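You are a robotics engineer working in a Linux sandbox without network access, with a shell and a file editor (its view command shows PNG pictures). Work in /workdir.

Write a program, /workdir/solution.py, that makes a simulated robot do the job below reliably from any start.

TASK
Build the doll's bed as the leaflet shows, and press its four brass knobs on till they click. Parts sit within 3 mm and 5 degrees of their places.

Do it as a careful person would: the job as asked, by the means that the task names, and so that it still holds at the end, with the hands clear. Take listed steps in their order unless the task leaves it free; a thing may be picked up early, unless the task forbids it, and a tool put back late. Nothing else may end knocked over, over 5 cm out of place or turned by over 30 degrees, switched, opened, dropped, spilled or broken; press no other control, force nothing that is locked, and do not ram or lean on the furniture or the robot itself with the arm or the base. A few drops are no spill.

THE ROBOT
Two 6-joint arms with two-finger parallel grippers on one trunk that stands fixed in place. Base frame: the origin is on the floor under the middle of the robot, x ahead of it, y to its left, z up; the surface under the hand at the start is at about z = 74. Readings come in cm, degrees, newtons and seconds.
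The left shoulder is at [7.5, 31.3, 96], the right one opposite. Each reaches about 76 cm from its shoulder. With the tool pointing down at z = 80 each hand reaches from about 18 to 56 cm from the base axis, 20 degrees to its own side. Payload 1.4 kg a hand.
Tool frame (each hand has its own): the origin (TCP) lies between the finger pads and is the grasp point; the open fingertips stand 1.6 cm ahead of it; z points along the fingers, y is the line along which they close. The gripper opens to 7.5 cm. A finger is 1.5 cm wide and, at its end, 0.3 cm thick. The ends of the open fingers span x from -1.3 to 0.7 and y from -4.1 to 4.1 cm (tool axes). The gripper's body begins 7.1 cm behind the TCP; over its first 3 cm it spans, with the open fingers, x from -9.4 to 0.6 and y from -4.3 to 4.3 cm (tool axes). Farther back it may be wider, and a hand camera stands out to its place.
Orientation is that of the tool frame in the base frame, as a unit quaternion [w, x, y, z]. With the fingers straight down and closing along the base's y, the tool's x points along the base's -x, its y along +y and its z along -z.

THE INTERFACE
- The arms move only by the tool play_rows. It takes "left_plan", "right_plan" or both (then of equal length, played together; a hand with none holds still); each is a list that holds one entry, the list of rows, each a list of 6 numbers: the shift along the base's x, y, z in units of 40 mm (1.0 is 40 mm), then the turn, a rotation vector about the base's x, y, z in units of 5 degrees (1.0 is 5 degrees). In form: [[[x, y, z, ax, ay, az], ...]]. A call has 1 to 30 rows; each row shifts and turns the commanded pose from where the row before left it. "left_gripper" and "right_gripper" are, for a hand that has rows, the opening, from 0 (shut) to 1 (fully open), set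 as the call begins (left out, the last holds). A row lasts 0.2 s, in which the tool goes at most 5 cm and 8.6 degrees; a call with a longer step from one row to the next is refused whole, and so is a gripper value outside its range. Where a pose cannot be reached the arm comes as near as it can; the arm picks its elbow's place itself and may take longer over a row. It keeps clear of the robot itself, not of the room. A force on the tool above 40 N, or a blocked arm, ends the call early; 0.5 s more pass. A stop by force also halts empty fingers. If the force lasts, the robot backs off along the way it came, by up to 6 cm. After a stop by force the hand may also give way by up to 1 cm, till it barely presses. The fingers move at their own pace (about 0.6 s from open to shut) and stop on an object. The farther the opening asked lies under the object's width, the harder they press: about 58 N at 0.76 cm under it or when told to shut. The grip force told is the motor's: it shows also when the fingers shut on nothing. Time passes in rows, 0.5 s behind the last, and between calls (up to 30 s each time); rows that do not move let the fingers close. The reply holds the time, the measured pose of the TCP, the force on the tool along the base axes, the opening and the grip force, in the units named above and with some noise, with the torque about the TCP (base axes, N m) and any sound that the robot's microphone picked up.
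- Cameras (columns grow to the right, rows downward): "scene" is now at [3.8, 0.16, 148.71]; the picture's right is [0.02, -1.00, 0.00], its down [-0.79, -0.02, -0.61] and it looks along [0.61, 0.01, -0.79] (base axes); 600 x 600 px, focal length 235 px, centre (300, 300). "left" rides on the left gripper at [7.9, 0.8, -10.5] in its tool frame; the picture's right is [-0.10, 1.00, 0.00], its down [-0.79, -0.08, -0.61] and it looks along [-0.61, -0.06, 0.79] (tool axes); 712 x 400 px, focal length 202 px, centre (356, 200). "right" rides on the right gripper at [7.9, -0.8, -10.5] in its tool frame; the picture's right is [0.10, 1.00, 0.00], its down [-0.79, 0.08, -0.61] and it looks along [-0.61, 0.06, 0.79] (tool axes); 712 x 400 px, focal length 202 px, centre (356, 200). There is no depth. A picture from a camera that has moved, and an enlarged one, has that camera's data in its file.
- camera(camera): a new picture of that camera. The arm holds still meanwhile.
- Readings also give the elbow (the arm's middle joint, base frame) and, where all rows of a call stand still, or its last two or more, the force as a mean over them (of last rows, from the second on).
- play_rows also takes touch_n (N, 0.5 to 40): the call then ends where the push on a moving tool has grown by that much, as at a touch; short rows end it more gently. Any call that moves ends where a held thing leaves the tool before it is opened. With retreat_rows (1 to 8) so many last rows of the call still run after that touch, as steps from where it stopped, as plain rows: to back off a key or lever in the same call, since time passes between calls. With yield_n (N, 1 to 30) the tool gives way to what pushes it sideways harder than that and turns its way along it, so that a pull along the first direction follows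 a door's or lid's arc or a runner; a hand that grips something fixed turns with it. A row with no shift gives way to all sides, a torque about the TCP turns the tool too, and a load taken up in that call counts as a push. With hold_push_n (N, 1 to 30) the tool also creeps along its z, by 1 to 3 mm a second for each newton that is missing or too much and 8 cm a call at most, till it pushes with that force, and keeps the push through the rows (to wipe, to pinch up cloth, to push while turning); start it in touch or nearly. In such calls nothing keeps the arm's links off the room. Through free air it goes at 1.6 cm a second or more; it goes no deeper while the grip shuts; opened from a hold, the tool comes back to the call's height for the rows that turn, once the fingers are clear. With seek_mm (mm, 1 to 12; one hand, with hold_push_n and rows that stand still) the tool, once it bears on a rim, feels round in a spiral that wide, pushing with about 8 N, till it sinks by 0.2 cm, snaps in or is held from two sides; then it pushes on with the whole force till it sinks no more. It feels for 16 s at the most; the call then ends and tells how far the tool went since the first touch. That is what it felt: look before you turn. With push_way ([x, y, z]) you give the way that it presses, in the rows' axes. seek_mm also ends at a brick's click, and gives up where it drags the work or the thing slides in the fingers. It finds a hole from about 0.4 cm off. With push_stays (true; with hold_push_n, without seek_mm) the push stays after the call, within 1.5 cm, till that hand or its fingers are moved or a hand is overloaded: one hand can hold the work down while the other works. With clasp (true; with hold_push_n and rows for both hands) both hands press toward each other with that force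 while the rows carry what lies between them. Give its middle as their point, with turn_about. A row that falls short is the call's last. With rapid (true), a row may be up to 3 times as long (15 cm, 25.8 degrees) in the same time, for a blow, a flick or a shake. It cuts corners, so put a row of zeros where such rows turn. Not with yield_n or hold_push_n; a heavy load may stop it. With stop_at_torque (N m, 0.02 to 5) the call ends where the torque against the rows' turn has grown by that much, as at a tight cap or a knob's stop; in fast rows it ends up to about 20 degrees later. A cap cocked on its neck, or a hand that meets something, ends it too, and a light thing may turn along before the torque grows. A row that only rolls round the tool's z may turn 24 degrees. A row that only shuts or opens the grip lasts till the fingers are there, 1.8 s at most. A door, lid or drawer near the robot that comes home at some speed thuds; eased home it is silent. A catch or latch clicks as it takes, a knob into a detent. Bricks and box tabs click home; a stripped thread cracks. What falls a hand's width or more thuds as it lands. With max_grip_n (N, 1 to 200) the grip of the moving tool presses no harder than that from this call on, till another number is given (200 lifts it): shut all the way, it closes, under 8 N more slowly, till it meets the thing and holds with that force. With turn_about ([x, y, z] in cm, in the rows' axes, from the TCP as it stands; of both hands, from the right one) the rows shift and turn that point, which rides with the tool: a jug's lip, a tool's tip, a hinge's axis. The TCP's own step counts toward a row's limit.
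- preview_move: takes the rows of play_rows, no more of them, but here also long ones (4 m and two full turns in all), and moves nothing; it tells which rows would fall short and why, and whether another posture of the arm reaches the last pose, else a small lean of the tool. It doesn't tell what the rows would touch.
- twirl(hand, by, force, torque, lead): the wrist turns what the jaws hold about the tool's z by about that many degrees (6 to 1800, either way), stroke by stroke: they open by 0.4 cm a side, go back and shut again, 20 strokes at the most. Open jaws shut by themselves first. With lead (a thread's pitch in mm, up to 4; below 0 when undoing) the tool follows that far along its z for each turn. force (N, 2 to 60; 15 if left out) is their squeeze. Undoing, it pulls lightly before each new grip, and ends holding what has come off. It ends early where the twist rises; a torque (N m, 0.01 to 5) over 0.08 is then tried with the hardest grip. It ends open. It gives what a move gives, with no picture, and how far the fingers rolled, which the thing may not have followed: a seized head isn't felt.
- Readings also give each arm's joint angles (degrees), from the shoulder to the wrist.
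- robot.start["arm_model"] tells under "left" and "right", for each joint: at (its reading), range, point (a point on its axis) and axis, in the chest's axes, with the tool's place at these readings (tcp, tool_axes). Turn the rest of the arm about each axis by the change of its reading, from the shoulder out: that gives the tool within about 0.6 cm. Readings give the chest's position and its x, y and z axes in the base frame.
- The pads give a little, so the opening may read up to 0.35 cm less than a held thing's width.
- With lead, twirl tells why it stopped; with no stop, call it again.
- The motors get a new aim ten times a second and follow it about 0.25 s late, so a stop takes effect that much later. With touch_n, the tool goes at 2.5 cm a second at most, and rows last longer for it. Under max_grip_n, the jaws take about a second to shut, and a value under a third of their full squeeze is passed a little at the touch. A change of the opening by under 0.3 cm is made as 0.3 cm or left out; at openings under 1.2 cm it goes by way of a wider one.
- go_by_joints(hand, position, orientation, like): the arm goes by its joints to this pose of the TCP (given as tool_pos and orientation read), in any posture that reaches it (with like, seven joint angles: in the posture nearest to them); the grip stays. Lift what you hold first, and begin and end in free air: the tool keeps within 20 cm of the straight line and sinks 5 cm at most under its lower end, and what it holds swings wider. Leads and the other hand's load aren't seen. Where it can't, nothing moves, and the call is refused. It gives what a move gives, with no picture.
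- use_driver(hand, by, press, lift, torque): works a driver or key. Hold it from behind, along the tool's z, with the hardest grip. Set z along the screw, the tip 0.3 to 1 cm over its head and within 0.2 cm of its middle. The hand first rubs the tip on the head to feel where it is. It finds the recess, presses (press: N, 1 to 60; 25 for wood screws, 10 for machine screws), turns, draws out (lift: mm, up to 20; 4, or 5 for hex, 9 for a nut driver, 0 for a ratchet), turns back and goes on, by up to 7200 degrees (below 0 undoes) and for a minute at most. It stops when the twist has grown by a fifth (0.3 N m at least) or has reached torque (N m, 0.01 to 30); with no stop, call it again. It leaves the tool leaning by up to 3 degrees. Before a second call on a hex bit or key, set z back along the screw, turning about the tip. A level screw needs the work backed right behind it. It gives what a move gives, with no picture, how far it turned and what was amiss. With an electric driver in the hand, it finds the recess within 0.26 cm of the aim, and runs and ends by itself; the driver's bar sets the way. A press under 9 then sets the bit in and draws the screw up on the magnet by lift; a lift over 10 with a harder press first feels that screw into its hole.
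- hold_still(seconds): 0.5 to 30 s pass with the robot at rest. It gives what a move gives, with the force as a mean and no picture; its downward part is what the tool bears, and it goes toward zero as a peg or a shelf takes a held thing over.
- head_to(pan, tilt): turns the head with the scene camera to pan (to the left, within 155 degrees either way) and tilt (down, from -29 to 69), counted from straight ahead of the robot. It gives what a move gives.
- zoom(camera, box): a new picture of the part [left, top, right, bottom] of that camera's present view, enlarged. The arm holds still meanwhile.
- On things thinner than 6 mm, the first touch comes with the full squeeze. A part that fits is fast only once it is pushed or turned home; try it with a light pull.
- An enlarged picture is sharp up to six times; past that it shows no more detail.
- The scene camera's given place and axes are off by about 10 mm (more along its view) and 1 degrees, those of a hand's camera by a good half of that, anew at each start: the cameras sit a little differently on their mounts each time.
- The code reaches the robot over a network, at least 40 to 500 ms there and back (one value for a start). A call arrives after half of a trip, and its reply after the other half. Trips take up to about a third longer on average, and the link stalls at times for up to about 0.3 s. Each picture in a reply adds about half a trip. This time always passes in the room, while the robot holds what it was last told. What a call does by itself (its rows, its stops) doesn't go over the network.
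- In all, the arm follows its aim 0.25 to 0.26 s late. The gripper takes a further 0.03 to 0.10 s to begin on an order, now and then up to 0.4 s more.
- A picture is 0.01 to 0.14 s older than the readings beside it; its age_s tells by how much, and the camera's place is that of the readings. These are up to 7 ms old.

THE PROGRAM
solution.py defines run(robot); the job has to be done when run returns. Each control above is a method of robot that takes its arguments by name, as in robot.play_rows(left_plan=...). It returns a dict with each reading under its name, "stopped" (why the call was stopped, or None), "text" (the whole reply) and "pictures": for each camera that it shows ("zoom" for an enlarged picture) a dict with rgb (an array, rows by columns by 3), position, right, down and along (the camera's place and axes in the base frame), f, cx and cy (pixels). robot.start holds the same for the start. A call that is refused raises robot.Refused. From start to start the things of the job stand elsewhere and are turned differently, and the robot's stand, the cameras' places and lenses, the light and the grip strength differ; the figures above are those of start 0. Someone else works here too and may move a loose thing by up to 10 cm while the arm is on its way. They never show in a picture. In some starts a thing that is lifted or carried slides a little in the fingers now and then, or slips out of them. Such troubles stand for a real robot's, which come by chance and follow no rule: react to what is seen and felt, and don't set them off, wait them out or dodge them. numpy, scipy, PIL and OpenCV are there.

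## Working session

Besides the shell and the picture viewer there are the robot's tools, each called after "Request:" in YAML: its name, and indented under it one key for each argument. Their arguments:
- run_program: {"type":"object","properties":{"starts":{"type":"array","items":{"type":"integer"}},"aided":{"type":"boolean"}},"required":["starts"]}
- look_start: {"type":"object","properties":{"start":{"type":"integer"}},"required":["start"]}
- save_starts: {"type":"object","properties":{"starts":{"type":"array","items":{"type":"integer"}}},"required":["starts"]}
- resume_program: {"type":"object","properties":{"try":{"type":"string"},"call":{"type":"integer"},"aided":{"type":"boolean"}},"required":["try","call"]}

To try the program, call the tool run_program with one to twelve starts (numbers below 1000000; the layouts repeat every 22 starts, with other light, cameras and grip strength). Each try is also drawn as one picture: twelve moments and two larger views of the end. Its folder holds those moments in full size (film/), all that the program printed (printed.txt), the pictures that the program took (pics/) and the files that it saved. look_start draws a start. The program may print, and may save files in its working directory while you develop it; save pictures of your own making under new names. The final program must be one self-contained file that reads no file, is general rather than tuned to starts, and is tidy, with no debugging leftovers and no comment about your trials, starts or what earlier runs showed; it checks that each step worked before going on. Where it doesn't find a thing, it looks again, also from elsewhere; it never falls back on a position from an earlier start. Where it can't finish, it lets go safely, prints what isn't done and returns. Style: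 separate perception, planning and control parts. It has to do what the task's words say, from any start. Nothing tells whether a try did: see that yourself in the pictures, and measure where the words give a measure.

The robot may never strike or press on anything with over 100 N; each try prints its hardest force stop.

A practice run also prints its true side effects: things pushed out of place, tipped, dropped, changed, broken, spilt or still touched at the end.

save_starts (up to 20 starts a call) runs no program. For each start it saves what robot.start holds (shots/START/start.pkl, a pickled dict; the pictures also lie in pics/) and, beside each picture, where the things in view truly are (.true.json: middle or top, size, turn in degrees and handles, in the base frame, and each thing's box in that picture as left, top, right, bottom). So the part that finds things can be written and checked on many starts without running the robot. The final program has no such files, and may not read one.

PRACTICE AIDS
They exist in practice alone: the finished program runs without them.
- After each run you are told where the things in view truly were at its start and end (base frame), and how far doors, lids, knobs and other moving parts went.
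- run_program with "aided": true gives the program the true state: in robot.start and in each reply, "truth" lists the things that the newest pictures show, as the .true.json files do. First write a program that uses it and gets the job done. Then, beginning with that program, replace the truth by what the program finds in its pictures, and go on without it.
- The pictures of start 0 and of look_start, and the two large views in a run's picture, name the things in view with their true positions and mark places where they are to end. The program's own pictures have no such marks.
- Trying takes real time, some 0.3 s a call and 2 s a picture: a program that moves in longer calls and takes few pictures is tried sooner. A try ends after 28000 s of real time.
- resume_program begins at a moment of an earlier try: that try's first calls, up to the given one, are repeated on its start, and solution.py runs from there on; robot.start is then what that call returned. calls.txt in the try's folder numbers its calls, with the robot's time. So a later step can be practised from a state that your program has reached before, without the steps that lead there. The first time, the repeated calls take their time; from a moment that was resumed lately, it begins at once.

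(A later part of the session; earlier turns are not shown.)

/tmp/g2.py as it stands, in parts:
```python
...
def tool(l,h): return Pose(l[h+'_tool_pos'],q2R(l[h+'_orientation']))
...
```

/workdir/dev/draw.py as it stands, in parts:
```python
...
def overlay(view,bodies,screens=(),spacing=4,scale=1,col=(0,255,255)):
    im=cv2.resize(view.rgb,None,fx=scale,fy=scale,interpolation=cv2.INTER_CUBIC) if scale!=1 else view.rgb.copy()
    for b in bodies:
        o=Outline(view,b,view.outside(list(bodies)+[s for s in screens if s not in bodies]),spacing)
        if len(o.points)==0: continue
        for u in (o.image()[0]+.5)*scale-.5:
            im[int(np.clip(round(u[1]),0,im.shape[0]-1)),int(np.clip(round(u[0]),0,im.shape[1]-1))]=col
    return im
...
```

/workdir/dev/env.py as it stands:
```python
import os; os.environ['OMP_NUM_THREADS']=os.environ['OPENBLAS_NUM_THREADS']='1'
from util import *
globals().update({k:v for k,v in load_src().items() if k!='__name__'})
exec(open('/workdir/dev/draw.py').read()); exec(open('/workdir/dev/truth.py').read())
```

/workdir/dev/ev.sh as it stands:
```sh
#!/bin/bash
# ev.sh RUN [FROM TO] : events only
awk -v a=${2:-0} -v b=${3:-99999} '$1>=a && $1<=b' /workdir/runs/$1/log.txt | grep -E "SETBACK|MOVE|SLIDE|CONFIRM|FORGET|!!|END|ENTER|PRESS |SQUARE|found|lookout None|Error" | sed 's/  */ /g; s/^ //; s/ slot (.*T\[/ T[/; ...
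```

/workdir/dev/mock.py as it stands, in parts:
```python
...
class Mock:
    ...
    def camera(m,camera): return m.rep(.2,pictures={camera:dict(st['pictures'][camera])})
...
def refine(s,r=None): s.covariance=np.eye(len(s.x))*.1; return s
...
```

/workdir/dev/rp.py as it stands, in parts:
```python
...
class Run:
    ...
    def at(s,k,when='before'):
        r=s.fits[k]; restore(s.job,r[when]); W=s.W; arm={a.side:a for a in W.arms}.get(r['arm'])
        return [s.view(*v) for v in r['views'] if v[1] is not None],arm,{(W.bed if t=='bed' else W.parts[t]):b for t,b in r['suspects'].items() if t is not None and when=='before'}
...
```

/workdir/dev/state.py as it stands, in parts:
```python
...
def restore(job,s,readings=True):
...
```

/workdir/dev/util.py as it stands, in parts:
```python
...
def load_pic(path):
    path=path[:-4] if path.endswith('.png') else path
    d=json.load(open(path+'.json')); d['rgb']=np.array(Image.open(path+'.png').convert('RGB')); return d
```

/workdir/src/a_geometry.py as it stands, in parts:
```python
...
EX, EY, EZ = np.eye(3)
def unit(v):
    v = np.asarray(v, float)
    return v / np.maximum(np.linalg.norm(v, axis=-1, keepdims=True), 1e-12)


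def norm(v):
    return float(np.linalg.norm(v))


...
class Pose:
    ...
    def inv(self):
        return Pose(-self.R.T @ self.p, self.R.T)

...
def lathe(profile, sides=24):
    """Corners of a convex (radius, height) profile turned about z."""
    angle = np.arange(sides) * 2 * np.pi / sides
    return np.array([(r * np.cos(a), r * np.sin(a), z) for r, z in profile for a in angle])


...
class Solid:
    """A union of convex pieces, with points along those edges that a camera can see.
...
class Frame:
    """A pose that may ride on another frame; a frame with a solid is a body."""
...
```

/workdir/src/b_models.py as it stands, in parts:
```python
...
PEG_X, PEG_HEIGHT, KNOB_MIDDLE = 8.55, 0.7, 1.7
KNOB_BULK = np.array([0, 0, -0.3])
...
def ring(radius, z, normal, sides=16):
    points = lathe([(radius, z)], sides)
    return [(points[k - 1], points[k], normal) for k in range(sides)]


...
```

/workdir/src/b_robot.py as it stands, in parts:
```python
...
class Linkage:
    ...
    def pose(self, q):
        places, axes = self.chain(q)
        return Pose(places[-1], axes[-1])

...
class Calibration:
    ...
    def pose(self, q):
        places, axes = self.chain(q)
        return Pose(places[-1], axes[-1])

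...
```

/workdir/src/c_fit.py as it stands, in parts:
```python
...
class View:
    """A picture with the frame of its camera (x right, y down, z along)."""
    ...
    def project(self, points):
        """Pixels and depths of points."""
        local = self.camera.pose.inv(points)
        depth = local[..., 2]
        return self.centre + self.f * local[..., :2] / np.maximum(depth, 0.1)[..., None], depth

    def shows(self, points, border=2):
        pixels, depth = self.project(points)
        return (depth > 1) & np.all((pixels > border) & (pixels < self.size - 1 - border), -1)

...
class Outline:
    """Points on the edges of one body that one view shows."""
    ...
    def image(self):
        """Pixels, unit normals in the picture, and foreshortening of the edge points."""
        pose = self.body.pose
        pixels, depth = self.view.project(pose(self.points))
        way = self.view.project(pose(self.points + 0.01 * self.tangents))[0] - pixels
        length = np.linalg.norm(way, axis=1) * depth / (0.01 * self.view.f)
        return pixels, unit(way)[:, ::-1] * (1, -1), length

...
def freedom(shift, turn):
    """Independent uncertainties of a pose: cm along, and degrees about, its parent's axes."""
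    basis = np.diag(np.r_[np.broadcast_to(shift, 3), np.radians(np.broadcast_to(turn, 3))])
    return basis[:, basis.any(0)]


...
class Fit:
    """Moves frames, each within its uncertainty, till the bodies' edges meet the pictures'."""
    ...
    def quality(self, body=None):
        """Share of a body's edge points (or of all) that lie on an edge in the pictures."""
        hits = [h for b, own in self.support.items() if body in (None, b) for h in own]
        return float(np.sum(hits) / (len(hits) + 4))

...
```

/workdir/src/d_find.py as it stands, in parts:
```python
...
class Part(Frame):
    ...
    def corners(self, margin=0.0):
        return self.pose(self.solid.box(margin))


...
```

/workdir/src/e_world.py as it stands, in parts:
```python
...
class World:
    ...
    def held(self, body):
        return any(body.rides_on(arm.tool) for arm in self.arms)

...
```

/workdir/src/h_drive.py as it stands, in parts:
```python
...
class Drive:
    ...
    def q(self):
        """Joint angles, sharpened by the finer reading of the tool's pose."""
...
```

```bash
cd /workdir; dev/ev.sh 019_start5 1700 2100 150; awk '$1>=1960 && $1<=2062' runs/019_start5/log.txt | grep -v "FIT\| mv \|anchor" | cut -c1-150 | tail -32
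```

```text
T 1716 CONFIRM True short panel (42.7,-6.3,82.4 y-1.3 t0.4) T[42.2, -7.1, 85.4] y-92.0 t0
1716 MOVE knob (34.7,44.9,76.0 y100.4 t90.0) -> far knob of the tall end (52.0,20.6,93.1 y28.6) left cost 2.9 lean 30
T 1756 CONFIRM True far knob of the tall end (51.9,20.7,93.1 y-1.0 t3.2) T[51.6, 19.8, 92.9] y85.0 t0
1757 PRESS (51.9,20.7,93.1 y-1.0 t3.2) left lean 18
1772 !! play_rows None heard: snap
1779 MOVE knob (35.4,-22.0,76.0 y2.3 t90.0) -> far knob of the short end (51.2,-6.4,89.1 y28.7) right cost 1.0 lean 30
T 1822 CONFIRM True far knob of the short end (51.1,-6.5,89.1 y-1.4 t1.6) T[50.6, -7.3, 88.9] y-176.0 t0
1823 PRESS (51.1,-6.5,89.1 y-1.4 t1.6) right lean 17
1836 !! play_rows None heard: snap
1843 MOVE knob (33.5,-16.1,76.0 y4.7 t90.0) -> near knob of the tall end (34.9,20.9,93.1 y43.9) right cost 2.0 lean 15
T 1884 CONFIRM True near knob of the tall end (35.0,20.8,93.2 y-0.8 t0.2) T[34.6, 20.2, 92.9] y-63.0 t0
1885 PRESS (35.0,20.8,93.2 y-0.8 t0.2) left lean 10
1896 !! play_rows None heard: snap
1903 SQUARE short panel right -0.2
1943 CONFIRM True short panel (42.7,-6.4,82.4 y-1.7 t0.5) T[42.2, -7.1, 85.4] y-92.0 t0
1943 MOVE knob (43.8,-30.4,75.1 y-101.1 t87.4) -> near knob of the short end (34.2,-6.1,89.1 y148.4) right cost 1.6 lean 42
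FFFF 2061 SETBACK no way is clear
2062 SETBACK no way is clear
2062 SETBACK no way is clear
2062 SETBACK no way is clear
2062 SETBACK no way is clear
2062 SETBACK no way is clear
2062 SETBACK no way is clear
2062 END undone ["the near knob of the short end isn't in"]
2012 1981.7    study off [-0.5   0.5   0.44] T[34.1, -7.0, 90.0] y143.0 t8 d[-0.56 -0.59  0.01] T[42.2, -7.1, 81.5] y88.0 t0 d[-0.58 -0.77 -0.03]
2012 1981.7   ENTER False
2012 1981.7   steer [  8.7 -11.7  -0.2   0.1  -0.4   0. ]
2015 1986.4   steered 3 [ 0.6 -0.4  1.  -0.5  0.1  0. ]
2019 1986.4   study off [-0.06 -0.03  0.25] T[33.7, -6.7, 89.8] y143.0 t9 d[-0.54 -0.64 -0.01] T[42.2, -7.1, 81.5] y88.0 t0 d[-0.59 -0.79 -0.03]
2027 1993.2    study off [-0.35  0.74  0.15] T[34.2, -7.2, 89.7] y143.0 t7 d[-0.59 -0.68  0.  ] T[42.2, -7.1, 81.5] y88.0 t0 d[-0.61 -0.77 -0.03]
2027 1993.2    MISS 0 [0.32 0.38 0.51] 0.00
2032 1995.8    study off [-0.3   0.74  0.34] T[34.2, -7.1, 89.9] y143.0 t7 d[-0.6  -0.62  0.  ] T[42.2, -7.1, 81.5] y88.0 t0 d[-0.6  -0.77 -0.03]
2032 1995.8   ENTER False
2032 1995.8   steer [  4.6 -15.7   0.3   0.3  -1.3   0. ]
2034 1999.5   steered 2 [ 0.8 -0.5  0.4 -0.5 -0.1  0. ]
2038 1999.5   study off [-0.09  0.12  0.37] T[33.8, -6.8, 89.9] y142.0 t9 d[-0.54 -0.65 -0.03] T[42.2, -7.1, 81.5] y88.0 t0 d[-0.59 -0.79 -0.03]
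2038 1999.5   steer [ 0.2 -3.2  0.2 -0.4 -0.1  0. ]
2039 2001.9   steered 1 [ 0.2  0.5  1.  -0.4  0.4  0. ]
2043 2001.9   study off [ 0.02 -0.03  0.21] T[33.7, -6.7, 89.7] y142.0 t9 d[-0.51 -0.61 -0.07] T[42.2, -7.1, 81.5] y88.0 t0 d[-0.59 -0.78 -0.03]
2051 2008.6    study off [0.04 0.42 0.12] T[33.9, -6.9, 89.6] y143.0 t7 d[-0.58 -0.57 -0.08] T[42.2, -7.1, 81.5] y88.0 t0 d[-0.61 -0.76 -0.03]
2051 2008.6    MISS 0 [0.32 0.38 0.51 0.2 ] 0.00
2056 2011.2    study off [-0.02  0.4   0.4 ] T[34.0, -6.9, 89.9] y143.0 t8 d[-0.51 -0.65 -0.06] T[42.2, -7.1, 81.5] y88.0 t0 d[-0.61 -0.78 -0.03]
2056 2011.2   ENTER False
2061 2013.8   SETBACK no way is clear
2061 2013.8 ---- take_stock
2062 2020.4  SETBACK no way is clear
2062 2020.4 ---- take_stock
2062 2020.4  SETBACK no way is clear
2062 2020.4 ---- take_stock
2062 2020.4  SETBACK no way is clear
2062 2020.4 ---- take_stock
2062 2020.4  SETBACK no way is clear
2062 2020.4 ---- take_stock
2062 2020.4  SETBACK no way is clear
2062 2020.4 SETBACK no way is clear
2062 2020.4 END undone ["the near knob of the short end isn't in"]
```

```bash
cd /workdir; dev/ev.sh 019_start12 0 130 150;  dev/ev.sh 019_start12 590 1300 150
```

```text
8 found ['tall end(61.7,8.5 y-0.3)', 'short end(45.1,-13.6 y12.1)', 'tall panel(53.9,-40.9,75.5 y-0.2)', 'short panel(54.0,-35.9,75.5 y-0.3)', 'slat(3
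17 MOVE slat (46.6,5.7 y83.9) -> park (51.4,32.7,75.1 y-83.1) left cost 5.2 lean 0
29 MOVE knob (58.0,-2.4,76.0 y-116.4 t86.7) -> park (38.5,-44.4,76.2 y-56.7 t90.0) right cost 7.3 lean 30
45 MOVE knob (57.0,-15.8,76.0 y-92.7 t86.9) -> park (38.8,-27.0,76.2 y79.2 t90.0) right cost 7.9 rough True lean 30
49 MOVE knob (57.4,-15.2,76.0 y-105.0 t96.2) -> park (38.5,-27.1,76.2 y-47.4 t90.0) right cost 8.9 lean 16
52 SETBACK a pose is out of reach
57 MOVE tall end (61.7,8.9 y2.2) -> tall end (47.1,6.6 y-0.3) left cost 2.2 lean 30
88 CONFIRM True tall end (46.8,6.7 y-0.2) T[46.1, 6.6, 83.5] y-90.0 t0
88 MOVE short end (45.1,-13.6 y12.3) -> short end (46.7,-20.2 y-0.2) right cost 1.1 lean 0
128 CONFIRM True short end (46.6,-20.1 y-0.5) T[46.0, -20.2, 81.5] y90.0 t0
128 MOVE rail (53.2,20.0 y179.6) -> park (49.4,-8.0,75.1 y9.9) left cost 5.5 lean 30
T 606 CONFIRM True slat 4 (47.2,-1.9,81.2 y0.3 t0.4) T[46.6, -2.1, 82.0] y-179.0 t0
606 MOVE slat (46.4,29.5 y101.7) -> slat 2 (47.3,-11.6,81.1 y0.1) left cost 1.7 lean 42
610 found ['slat(51.5,31.8 y97.2)']
610 SETBACK the slat isn't where it was
615 MOVE slat (51.6,32.0 y96.7) -> slat 2 (47.2,-11.6,81.2 y0.2) left cost 1.9 lean 42
T 659 CONFIRM True slat 2 (47.2,-11.5,81.2 y0.4 t0.5) T[46.6, -11.7, 82.0] y-179.0 t0
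661 SQUARE short end right 0.4
706 CONFIRM True short end (47.3,-20.2 y0.1) T[46.7, -20.3, 81.5] y90.0 t0
706 MOVE slat (63.1,39.8,74.0 y-0.3) -> slat 3 (47.2,-6.7,81.2 y0.3) left cost 5.2 lean 30
T 750 CONFIRM True slat 3 (47.2,-6.6,81.1 y0.3 t0.4) T[46.6, -6.8, 82.0] y1.0 t0
750 MOVE tall panel (53.9,-40.6,75.5 y-1.5) -> tall panel (47.4,6.9,82.3 y-0.1) right cost 1.7 lean 52
754 SETBACK the tall panel isn't where it was
759 found ['tall panel(54.0,-41.0,75.5 y-0.2)']
759 MOVE tall panel (54.0,-41.0,75.5 y-0.2) -> tall panel (47.3,6.7,82.3 y0.1) right cost 1.7 lean 52
T 829 CONFIRM True tall panel (47.4,6.5,82.4 y1.5 t0.7) T[46.5, 6.6, 87.9] y-89.0 t0
830 SQUARE short end right -0.2
879 CONFIRM True short end (47.3,-20.2 y0.2) T[46.8, -20.3, 81.5] y91.0 t0
879 MOVE short panel (54.0,-35.8,75.5 y-0.2) -> short panel (47.3,-20.2,82.3 y0.2) right cost 0.5 lean 15
T 935 CONFIRM True short panel (47.4,-20.2,82.3 y0.3 t0.3) T[46.8, -20.3, 85.4] y-89.0 t0
935 MOVE knob (38.0,-45.3,76.0 y-39.9 t90.0) -> far knob of the tall end (55.8,6.7,93.1 y30.1) right cost 3.1 lean 30
941 MOVE knob (39.2,-44.7,76.0 y-102.0 t90.4) -> park (38.4,-45.7,76.2 y16.1 t90.0) right cost 5.3 lean 1
952 MOVE knob (38.4,-45.7,76.0 y-28.9 t90.0) -> far knob of the tall end (55.8,6.8,93.1 y30.1) right cost 2.8 lean 30
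T 1003 CONFIRM True far knob of the tall end (55.8,6.7,93.2 y0.2 t2.2) T[55.1, 6.7, 92.9] y-137.0 t0
1005 PRESS (55.8,6.7,93.2 y0.2 t2.2) left lean 36
1020 !! play_rows None heard: snap
1021 !! play_rows None heard: pop
1027 MOVE knob (40.7,-34.4,76.0 y120.2 t78.2) -> far knob of the short end (55.9,-20.1,89.1 y30.3) right cost 0.7 lean 18
1032 SETBACK the fingers have no room about the knob
1037 MOVE knob (40.7,-34.6,76.0 y110.8 t86.3) -> far knob of the short end (55.9,-20.2,89.1 y30.3) right cost 0.8 lean 11
T 1077 CONFIRM True far knob of the short end (55.8,-20.1,89.1 y0.1 t2.7) T[55.2, -20.2, 88.9] y-143.0 t0
1078 PRESS (55.8,-20.1,89.1 y0.1 t2.7) right lean 18
1091 !! play_rows None heard: snap
1098 FORGET knob (37.6,-2.1 y85.3 t88.0)
1098 FORGET knob (56.9,-15.7,76.0 y-122.8 t87.3)
1103 found ['knob(37.4,-3.6,75.0 y115.0 t97.8)']
1112 SETBACK no knob was within reach
1118 FORGET knob (37.6,-2.8,75.0 y107.0 t97.8)
1120 found ['knob(37.5,-3.1 y116.0 t89.6)']
1131 SETBACK no knob was within reach
1136 found ['knob(58.2,-15.9,76.0 y179.2 t89.3)']
1136 FORGET knob (37.6,-2.1 y127.2 t89.6)
1136 FORGET knob (58.2,-15.9,76.0 y179.2 t89.3)
1140 found ['knob(37.5,-3.5,75.1 y108.7 t93.6)']
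1149 SETBACK no knob was within reach
1154 FORGET knob (37.5,-2.2,75.1 y124.7 t93.6)
1156 found ['knob(37.1,-2.3,75.6 y117.5 t90.9)']
1167 SETBACK no knob was within reach
1172 MOVE knob (37.2,-2.1,75.6 y108.8 t90.9) -> park (40.7,32.0,76.2 y17.1 t90.0) left cost 5.4 lean 14
1178 MOVE knob (36.9,-1.8,75.4 y125.8 t90.0) -> park (40.8,32.2,76.2 y-117.8 t90.0) left cost 6.5 lean 31
1189 !! play_rows stopped in row 4 (left hand): the held thing left the tool; the commanded pose is now the measured one stopped in row 4 (left hand):
1189 FORGET knob (37.7,-2.8,87.5 y118.9 t91.3)
1189 SETBACK the knob left the fingers
1196 found ['knob(40.7,-2.1,76.0 y-113.8 t164.0)']
1196 FORGET knob (40.7,-2.1,76.0 y-113.8 t164.0)
1198 found ['knob(41.2,-2.8,76.0 y34.5 t96.3)']
1210 SETBACK no knob was within reach
1211 END undone ["the near knob of the tall end isn't in", "the near knob of the short end isn't in"]
```

```bash
cd /workdir; awk '$1>=1012 && $1<=1027' runs/019_start12/log.txt | grep -v "steer\|anchor" | cut -c1-200; grep -h "pop" runs/01[3-9]*/log.txt | head; awk '$1>=1945 && $1<=1990' runs/019_start5/log.txt | grep "FIT\|inspect" | cut -c1-150
```

```text
1012 1639.7    mv l 1 d [ 0.   -0.57  0.   -0.93 -0.25  0.  ] e [-0.04  0.52  0.    0.5   0.15 -0.02]
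1013 1641.2    mv l 1 d [ 0.   -0.51  0.   -0.52 -0.29  0.  ] e [ 0.09  0.12 -0.05  0.26  0.01  0.02]
1014 1643.2   mv l 3 d [-0.    0.11  2.64 -2.69  0.27 -0.21] e [ 0.13  0.06  0.13 -0.21  0.12  0.17]
1015 1645.1   mv l 3 d [-0.15 -0.07  3.07 -2.97 -0.11 -0.17] e [-0.02 -0.7   0.14 -0.23 -0.33 -0.22]
1016 1646.6    mv l 1 d [0.   0.65 0.   0.   0.28 0.37] e [-0.03  0.13  0.    0.11 -0.11 -0.17]
1017 1648.0    grip 0.00 -> 2.02
1017 1648.0   newtons 12
1018 1649.5   bear lead [ 0.12  4.03  2.5   6.68  1.83 -0.14] dq [-0.08  0.18  0.34 -0.14  0.39  0.1 ] F [6.0, -4.0, 13.4] None
1018 1649.5   newtons 18
1019 1650.9   bear lead [ 0.18  6.18  3.79  9.73  2.85 -0.24] dq [-0.14  0.27  0.56  0.12  0.46  0.19] F [3.7, -3.0, 18.2] None
1019 1650.9   newtons 24
1020 1652.3    !! play_rows None heard: snap
1020 1652.3   bear lead [ 0.21  8.4   4.64 13.25  3.84 -0.25] dq [-0.16  0.28  1.2  -0.09  0.57  0.19] F [6.1, -4.0, 23.1] None
1021 1654.5    !! play_rows None heard: pop
1021 1654.5   bear lead [ 0.13 -0.09 -0.79  0.69 -0.07 -0.02] dq [-0.09 -0.16  0.64 -0.78  0.09  0.02] F [5.2, -3.9, 2.5] None
1022 1656.2    grip 4.20 -> 4.23
1023 1658.4   mv l 4 d [ 0.05  0.52 -9.5   8.99 -0.01 -0.01] e [ 0.07 -0.4   0.46 -0.33  0.1   0.13]
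1023 1658.4  PRESSED 1
1027 1658.4  FIT#171 v4 q0.89 | bed 0.05,0.0 | tool 0.18,0.3 | tool 0.16,0.0 | T(47.38,6.80,74.90 y0.2 t0.0) S[-0.09 -0.01] 0.1  0.8s
1027 1658.4 ---- fill far knob of the short end
1027 1658.4  MOVE knob (40.76,-34.44,76.00 y120.2 t78.2) -> far knob of the short end (55.95,-20.16,89.16 y30.3 t0.0) right cost 0.7 rough False lean 18
1021 1654.5    !! play_rows None heard: pop
1946 1922.9    FIT#310 v1 q0.85 | tool 0.05,0.3  0.1s
1947 1922.9   inspect True knob (43.66,-30.37,75.10 y-101.5 t93.8) moved 0.19,6 T[43.3, -31.1, 75.1] y-12.0 t90 d[-0.65 -0.67 -0.02]
1957 1946.8   FIT#311 v1 q0.78 | tool 0.31,0.9  0.1s
1961 1946.8    FIT#312 v4 q0.89 | bed 0.10,0.3 | knob 0.22,9.5 q0.78/160 (34.01,-6.15,91.66 y149.4 t10.2) | tool 0.05,0.2 | tool 0.19,1.6 | T(43.51,20
1966 1950.0    FIT#313 v4 q0.89 | bed 0.01,0.2 | knob 0.04,2.3 q0.77/167 (34.09,-6.04,90.87 y151.2 t1.4) | tool 0.02,0.1 | tool 0.06,0.3 | T(43.49,20.
1973 1954.6    FIT#314 v4 q0.90 | bed 0.01,0.2 | knob 0.05,9.3 q0.76/170 (34.22,-6.04,90.22 y159.3 t3.6) | tool 0.03,0.1 | tool 0.09,0.2 | T(43.46,20.
1979 1958.2    FIT#315 v4 q0.89 | bed 0.02,0.1 | knob 0.03,6.0 q0.80/170 (34.19,-5.98,90.20 y164.8 t2.9) | tool 0.03,0.1 | tool 0.02,0.0 | T(43.48,20.
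1987 1964.9     FIT#316 v4 q0.89 | bed 0.04,0.1 | knob 0.03,6.0 q0.77/167 (34.54,-6.29,89.99 y171.2 t6.3) | tool 0.01,0.0 | tool 0.08,0.2 | T(43.50,20
```

```bash
cd /workdir; cat dev/rp.py; awk '$1>=2036 && $1<=2062' runs/019_start5/log.txt | grep "FIT\|mv" | cut -c1-150
```

```text
import sys; sys.path.insert(0,'/workdir/dev')
from env import *
exec(open('/workdir/dev/state.py').read())
class Run:
    def __init__(s,name):
        s.d='/workdir/runs/'+name; s.st=pickle.load(open(s.d+'/start.pkl','rb')); s.R=records(s.d); s.job=Job(FakeRobot(s.st)); s.W=s.job.world
        s.files=[f for f in sorted(glob.glob(s.d+'/pics/*.png'),key=lambda f:int(os.path.basename(f).split('_')[0])) if not os.path.basename(f).startswith('000')]
        s.cams={'scene':s.W.scene,**{a.side:a.camera for a in s.W.arms}}; s.fits={r['k']:r for r in s.R if r['t']=='fit'}
    def view(s,cam,i,meta=None): return View({**load_pic(s.files[i]),**(meta or {})},s.cams[cam])
    def at(s,k,when='before'):
        r=s.fits[k]; restore(s.job,r[when]); W=s.W; arm={a.side:a for a in W.arms}.get(r['arm'])
        return [s.view(*v) for v in r['views'] if v[1] is not None],arm,{(W.bed if t=='bed' else W.parts[t]):b for t,b in r['suspects'].items() if t is not None and when=='before'}
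    def draw(s,V,scale=1): return [overlay(v,s.W.things+[s.W.board],s.W.screens,4,scale) for v in V]
if __name__=='__main__':
    r=Run(sys.argv[1]); ims=[]
    for k in sys.argv[2:]:
        k,*sel=k.split(':'); V,a,S=r.at(int(k.rstrip('b')),'before' if k[-1]=='b' else 'after'); ims+=r.draw([V[int(i)] for i in sel] if sel else V)
    sheet(ims,2 if len(ims)!=3 else 3,'/tmp/l.png')
2038 1999.5    FIT#324 v4 q0.89 | bed 0.03,0.1 | knob 0.03,8.1 q0.79/165 (34.32,-6.15,90.23 y-138.5 t2.4) | tool 0.02,0.0 | tool 0.07,0.1 | T(43.47,20
2039 2001.9    mv r 1 d [ 0.   -0.37  0.    0.   -0.68 -0.21] e [ 0.03  0.3   0.   -0.04 -0.02  0.08]
2043 2001.9    FIT#325 v4 q0.89 | bed 0.02,0.1 | knob 0.02,5.9 q0.79/168 (34.21,-6.09,90.07 y-132.8 t0.3) | tool 0.01,0.0 | tool 0.03,0.1 | T(43.47,20
2044 2004.5    mv r 2 d [0.   1.24 0.   0.   0.   0.  ] e [ 0.1  -0.8   0.    0.06  0.49  0.05]
2045 2005.9    mv r 2 d [0.   1.42 0.   0.   0.   0.  ] e [ 0.12 -0.97  0.01  0.05  0.83 -0.02]
2046 2007.2    mv r 2 d [0.   1.75 0.   0.   0.   0.  ] e [ 0.11 -1.2  -0.01  0.    1.06  0.02]
2047 2008.6    mv r 2 d [0.   2.12 0.   0.   0.   0.  ] e [ 0.38 -1.2   0.02  0.24  1.93 -0.02]
2051 2008.6     FIT#326 v4 q0.89 | bed 0.05,0.1 | knob 0.02,1.4 q0.77/163 (34.46,-6.31,89.98 y-130.9 t5.0) | tool 0.02,0.0 | tool 0.09,0.2 | T(43.50,2
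2052 2011.2    mv r 2 d [ 0.   -0.54  0.    0.    0.    0.  ] e [ 0.04 -0.02 -0.13  0.05  0.1   0.01]
2056 2011.2     FIT#327 v4 q0.90 | bed 0.03,0.2 | knob 0.02,5.4 q0.78/171 (34.49,-6.24,90.25 y-125.6 t4.6) | tool 0.01,0.0 | tool 0.09,0.1 | T(43.49,2
2057 2013.8   mv r 2 d [ 0.03 -1.94 -1.91  3.82  0.05  0.03] e [ 0.03 -0.19  0.14 -0.56 -0.06  0.27]
2061 2013.8   FIT#328 v4 q0.89 | bed 0.02,0.1 | knob 0.04,8.0 q0.80/166 (34.51,-6.16,92.13 y-117.8 t5.2) | tool 0.01,0.0 | tool 0.02,0.1 | T(43.48,20.
2062 2020.4  mv l 20 d [  8.17 -34.09 -26.9   13.58 -57.39 -84.08] e [-0.9  -0.52  0.02  0.03 -0.7  -0.48]
```

```bash
cd /workdir; python dev/rp.py 019_start5 325; python -c "
from PIL import Image; print(Image.open('/tmp/l.png').size)"
```

```text
(1424, 1200)
```

View /tmp/l.png

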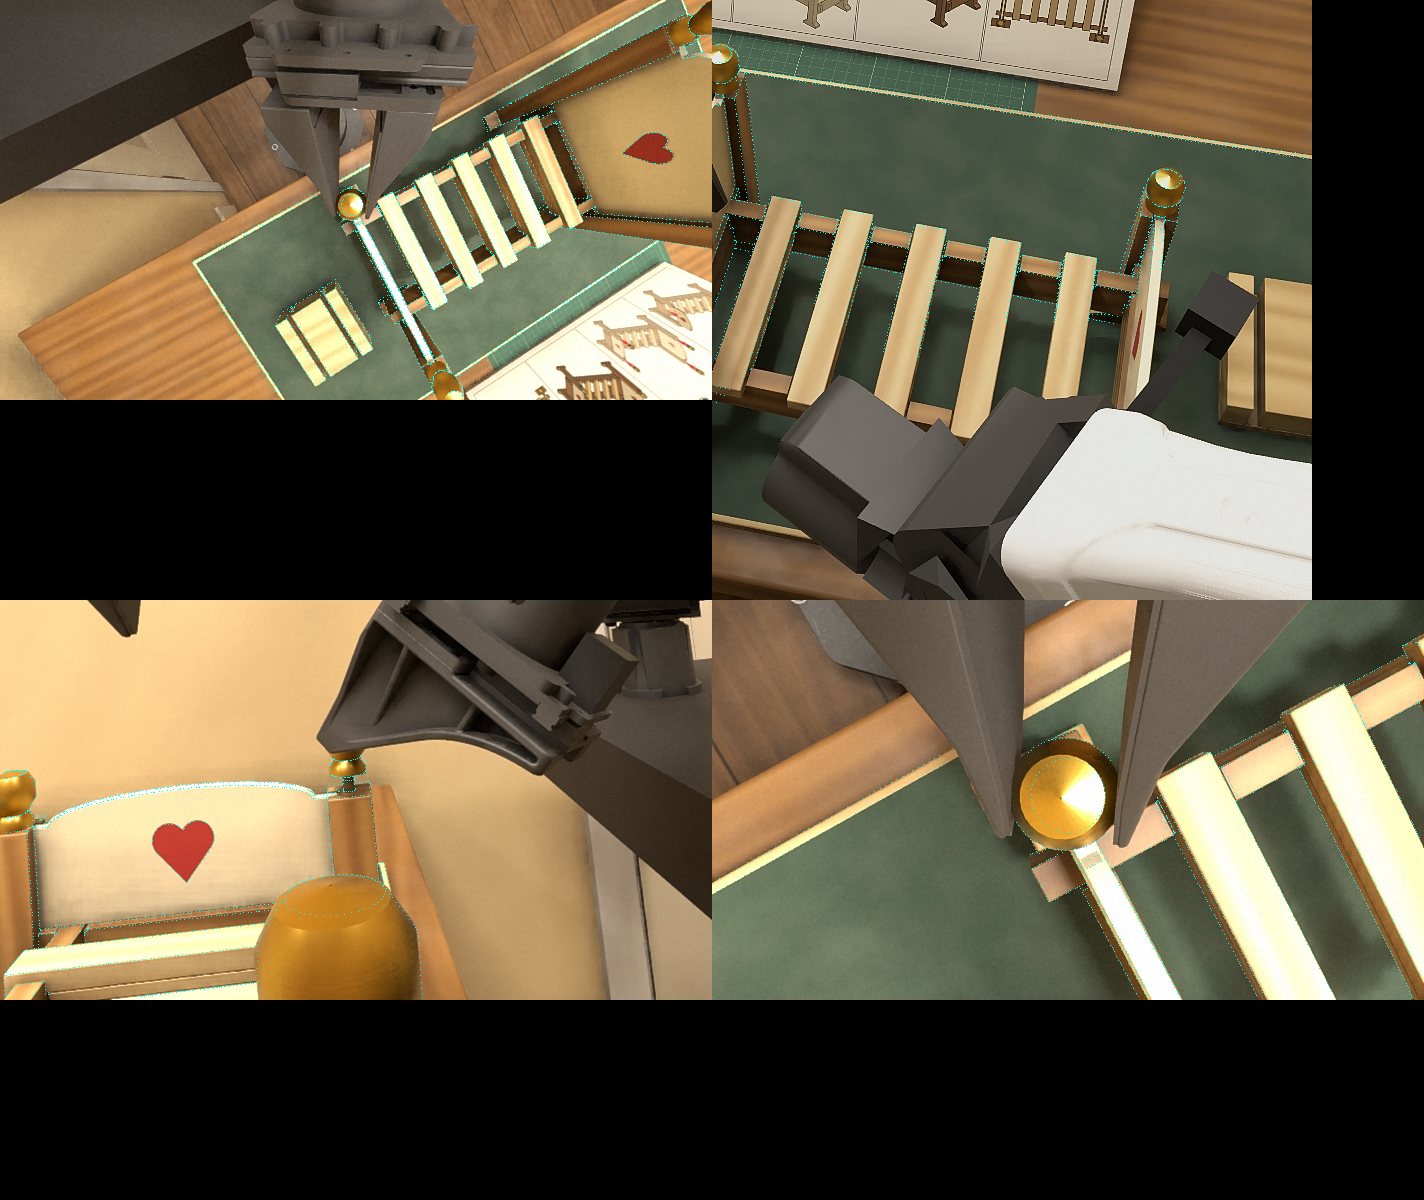

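```bash
cd /workdir; python - <<'EOF'
import sys; sys.path.insert(0,'/workdir/dev')
from rp import *
r=Run('019_start5'); V,a,S=r.at(325,'after'); W=r.W
k=[p for p in W.parts if W.held(p)][0]
print(k.pose.R[:,2], unit(a.camera.pose.p-k.pose.p), a.tool.pose.R.round(2))
ims=[]
for v in (V[3],V[2]):
    c=v.project(k.pose.p[None])[0][0]; s=5; h=70 if v is V[3] else 45
    im=overlay(v,[k]+[p for p in W.parts if p.family=='end'],W.screens+W.things,3,s)
    im=np.array(im); x,y=(c*s).astype(int); ims.append(cv2.resize(im[y-h*s:y+h*s,x-h*s:x+h*s],(600,600)))
from PIL import Image
Image.fromarray(np.hstack(ims)).save('/tmp/l.png')
EOF
```

```text
[-0.    0.01  1.  ] [-0.08 -0.04  1.  ] [[ 0.59 -0.55  0.6 ]
 [-0.51 -0.82 -0.25]
 [ 0.63 -0.16 -0.76]]
```

View /tmp/l.png

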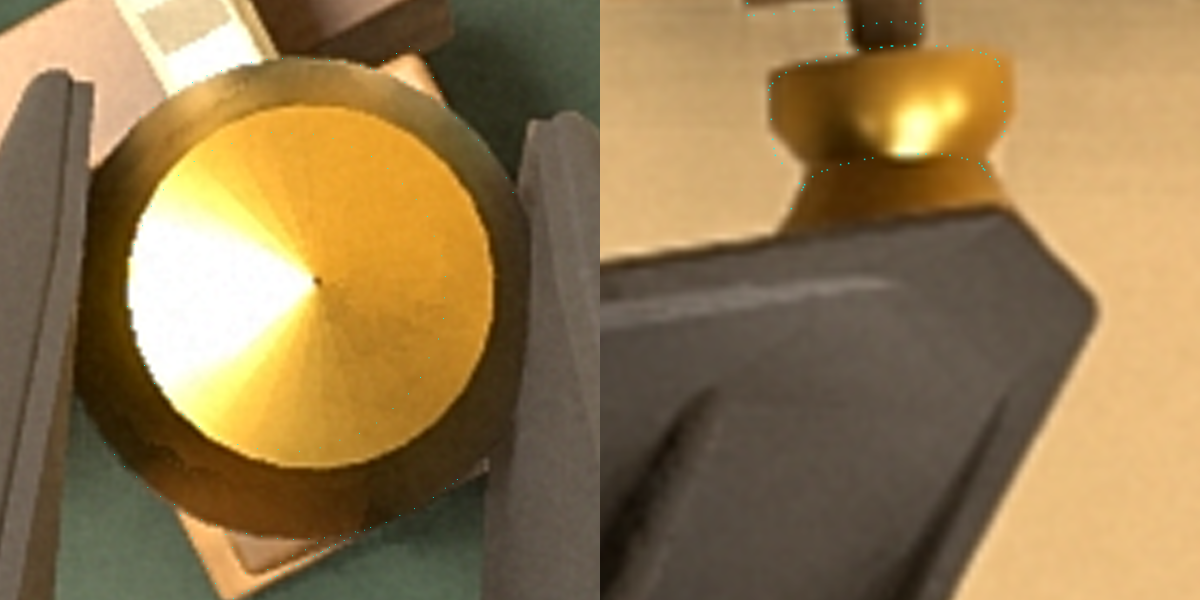

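```bash
cd /workdir; cat > /tmp/kp.py <<'EOF'
import sys; sys.path.insert(0,'/workdir/dev')
from rp import *
from PIL import Image
def crop(v,k,W,size=500):
    c,d=v.project(k.pose(KNOB_BULK[None])); c=c[0]; h=v.f/d[0]*1.7
    M=np.array([[size/2/h,0,size/2-c[0]*size/2/h],[0,size/2/h,size/2-c[1]*size/2/h]])
    im=cv2.warpAffine(np.ascontiguousarray(v.rgb),M,(size,size),flags=cv2.INTER_CUBIC)
    o=Outline(v,k,[],2); px=o.image()[0]
    for p in px@M[:,:2].T+M[:,2]: cv2.circle(im,(int(round(p[0])),int(round(p[1]))),2,(0,0,255),-1)
    return im
if __name__=='__main__':
    r=Run('019_start5'); V,a,S=r.at(325,'after'); W=r.W
    k=[p for p in W.parts if W.held(p)][0]; S=r.job.planner.slots
    ims=[crop(V[3],k,W),crop(V[2],S[13].part,W),crop(V[2],k,W)]
    Image.fromarray(np.hstack(ims)).save('/tmp/l.png')
EOF
python /tmp/kp.py
```

```text
(no output)
```

View /tmp/l.png

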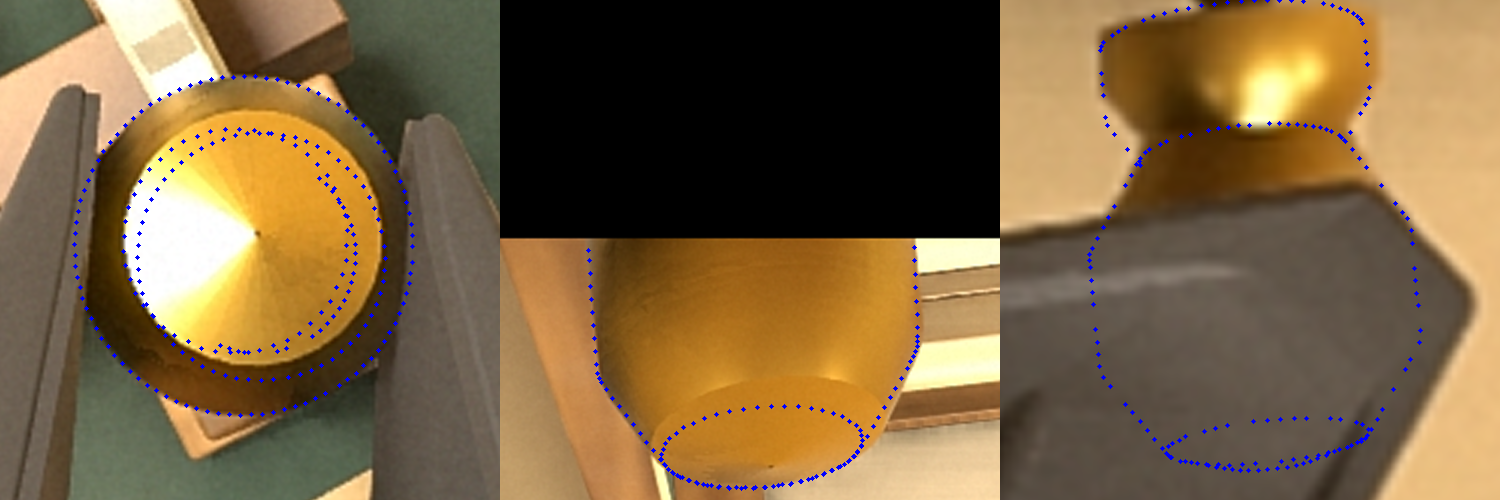

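```bash
cd /workdir; cat > /tmp/kq.py <<'EOF'
import sys; sys.path.insert(0,'/workdir/dev'); sys.path.insert(0,'/tmp')
from rp import *
from kp import crop
from PIL import Image
data=[]
for name in ('019_start5','019_start10','019_start15','019_start19','019_start25'):
    r=Run(name); W=r.W; own=[]
    for k,f in r.fits.items():
        if len(f['views'])<3 or not any(p['kind']=='knob' and p['parent'] is not None for p in f['after']['parts']): continue
        restore(r.job,f['after'])
        for p in W.parts:
            if p.kind=='knob' and (p.slot or W.held(p)):
                for i,(cam,idx,meta) in enumerate(f['views']):
                    if idx is None or cam=='scene': continue
                    c=r.cams[cam].pose; loc=c.inv(p.pose.p)
                    d=norm(loc); sc=meta['f']/d
                    if sc>35: own.append((k,i,W.parts.index(p),sc,np.degrees(np.arccos(unit(c.p-p.pose.p)@p.pose.R[:,2])),W.held(p)))
    rng=np.random.default_rng(0); n=0
    for j in rng.permutation(len(own)):
        k,i,pi,sc,ang,held=own[j]
        if n>=14: break
        V,a,S=r.at(k,'after'); v=V[i]; p=W.parts[pi]
        if not v.shows(p.corners(),3).all(): continue
        cam=Frame(v.camera.pose); v=View({**load_pic(r.files[r.fits[k]['views'][i][1]]),**r.fits[k]['views'][i][2]},cam)
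        scr=[Frame(b.pose,None,b.solid) for b in W.screens+W.things if b is not p and norm(b.pose.p-p.pose.p)<25]
        data.append((v,p.pose,scr,ang,held)); n+=1
print(len(data),np.sort([d[3] for d in data]).round(0))
def make(P):
    rb,zb,rn,zn,z1,z2,rr,zr,za=P
    base=[(rb,0),(rb,zb),(rn,zn)]; ball=[(rn,zn),(1.1,z1),(1.1,z2),(rr,zr),(0.02,za)]
    return Solid([lathe(q,32)-(0,0,KNOB_MIDDLE) for q in (base,ball)],ring(0.33,-KNOB_MIDDLE,-EZ)+ring(rr+.003,zr+.003-KNOB_MIDDLE,EZ,32),sharp=60)
def score(P,draw=False):
    S=make(P); q=[]; ims=[]
    for v,pose,scr,ang,held in data:
        k=Frame(pose,None,S); f=Fit([v],[k],{k:freedom(0.06,5 if held else 1.5)},scr,4); f.MISMATCH=0.008; f.refine((7,4,2.5)); q.append(f.quality())
        if draw: ims.append((ang,crop(v,k,None,300)))
    return (np.mean(q),ims) if draw else np.mean(q)
P=np.array([.9,.45,.7,.75,1.35,2.1,.7,2.68,2.8]); print('old',score(P))
P[6:]=.8,2.54,2.8; best=score(P); print(best)
for step in (.04,.02):
  for rep in range(2):
    for i in range(9):
        for s in (1,-1):
            while True:
                Q=P.copy(); Q[i]+=s*step; c=score(Q)
                if c>best+2e-4: P,best=Q,c
                else: break
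    print(P.round(2),round(best,4),flush=True)
ims=[i for a,i in sorted(score(P,True)[1],key=first)]; ims=ims[::max(1,len(ims)//10)][:10]
Image.fromarray(np.vstack([np.hstack(ims[:5]),np.hstack(ims[5:])])).save('/tmp/l.png')
EOF
timeout 570 python /tmp/kq.py
```

```text
70 [  3.   3.   4.   4.   4.   4.   4.   4.   4.   5.   5.   7.   7.   7.   8.   9.  33.  35.  37.  38.  40.  40.  41.  41.  41.  41.  42.  43.  43.  43.  44.  44.  46.  46.  48.  48.  50.  60.  87.
  87.  88.  88.  88.  89.  89.  93.  93.  93.  93.  94.  94.  94.  95.  95.  95.  95.  97.  99. 103. 105. 109. 109. 109. 109. 111. 111. 112. 112. 115. 115.]
old 0.6371714735797187
0.7212902376387123
[0.94 0.37 0.7  0.71 1.27 2.02 0.8  2.62 2.8 ] 0.8319
[0.94 0.41 0.7  0.71 1.31 2.1  0.8  2.62 2.8 ] 0.8411
[0.94 0.41 0.68 0.71 1.31 2.08 0.8  2.62 2.82] 0.8429
[0.94 0.41 0.68 0.71 1.31 2.08 0.8  2.62 2.82] 0.8429
```

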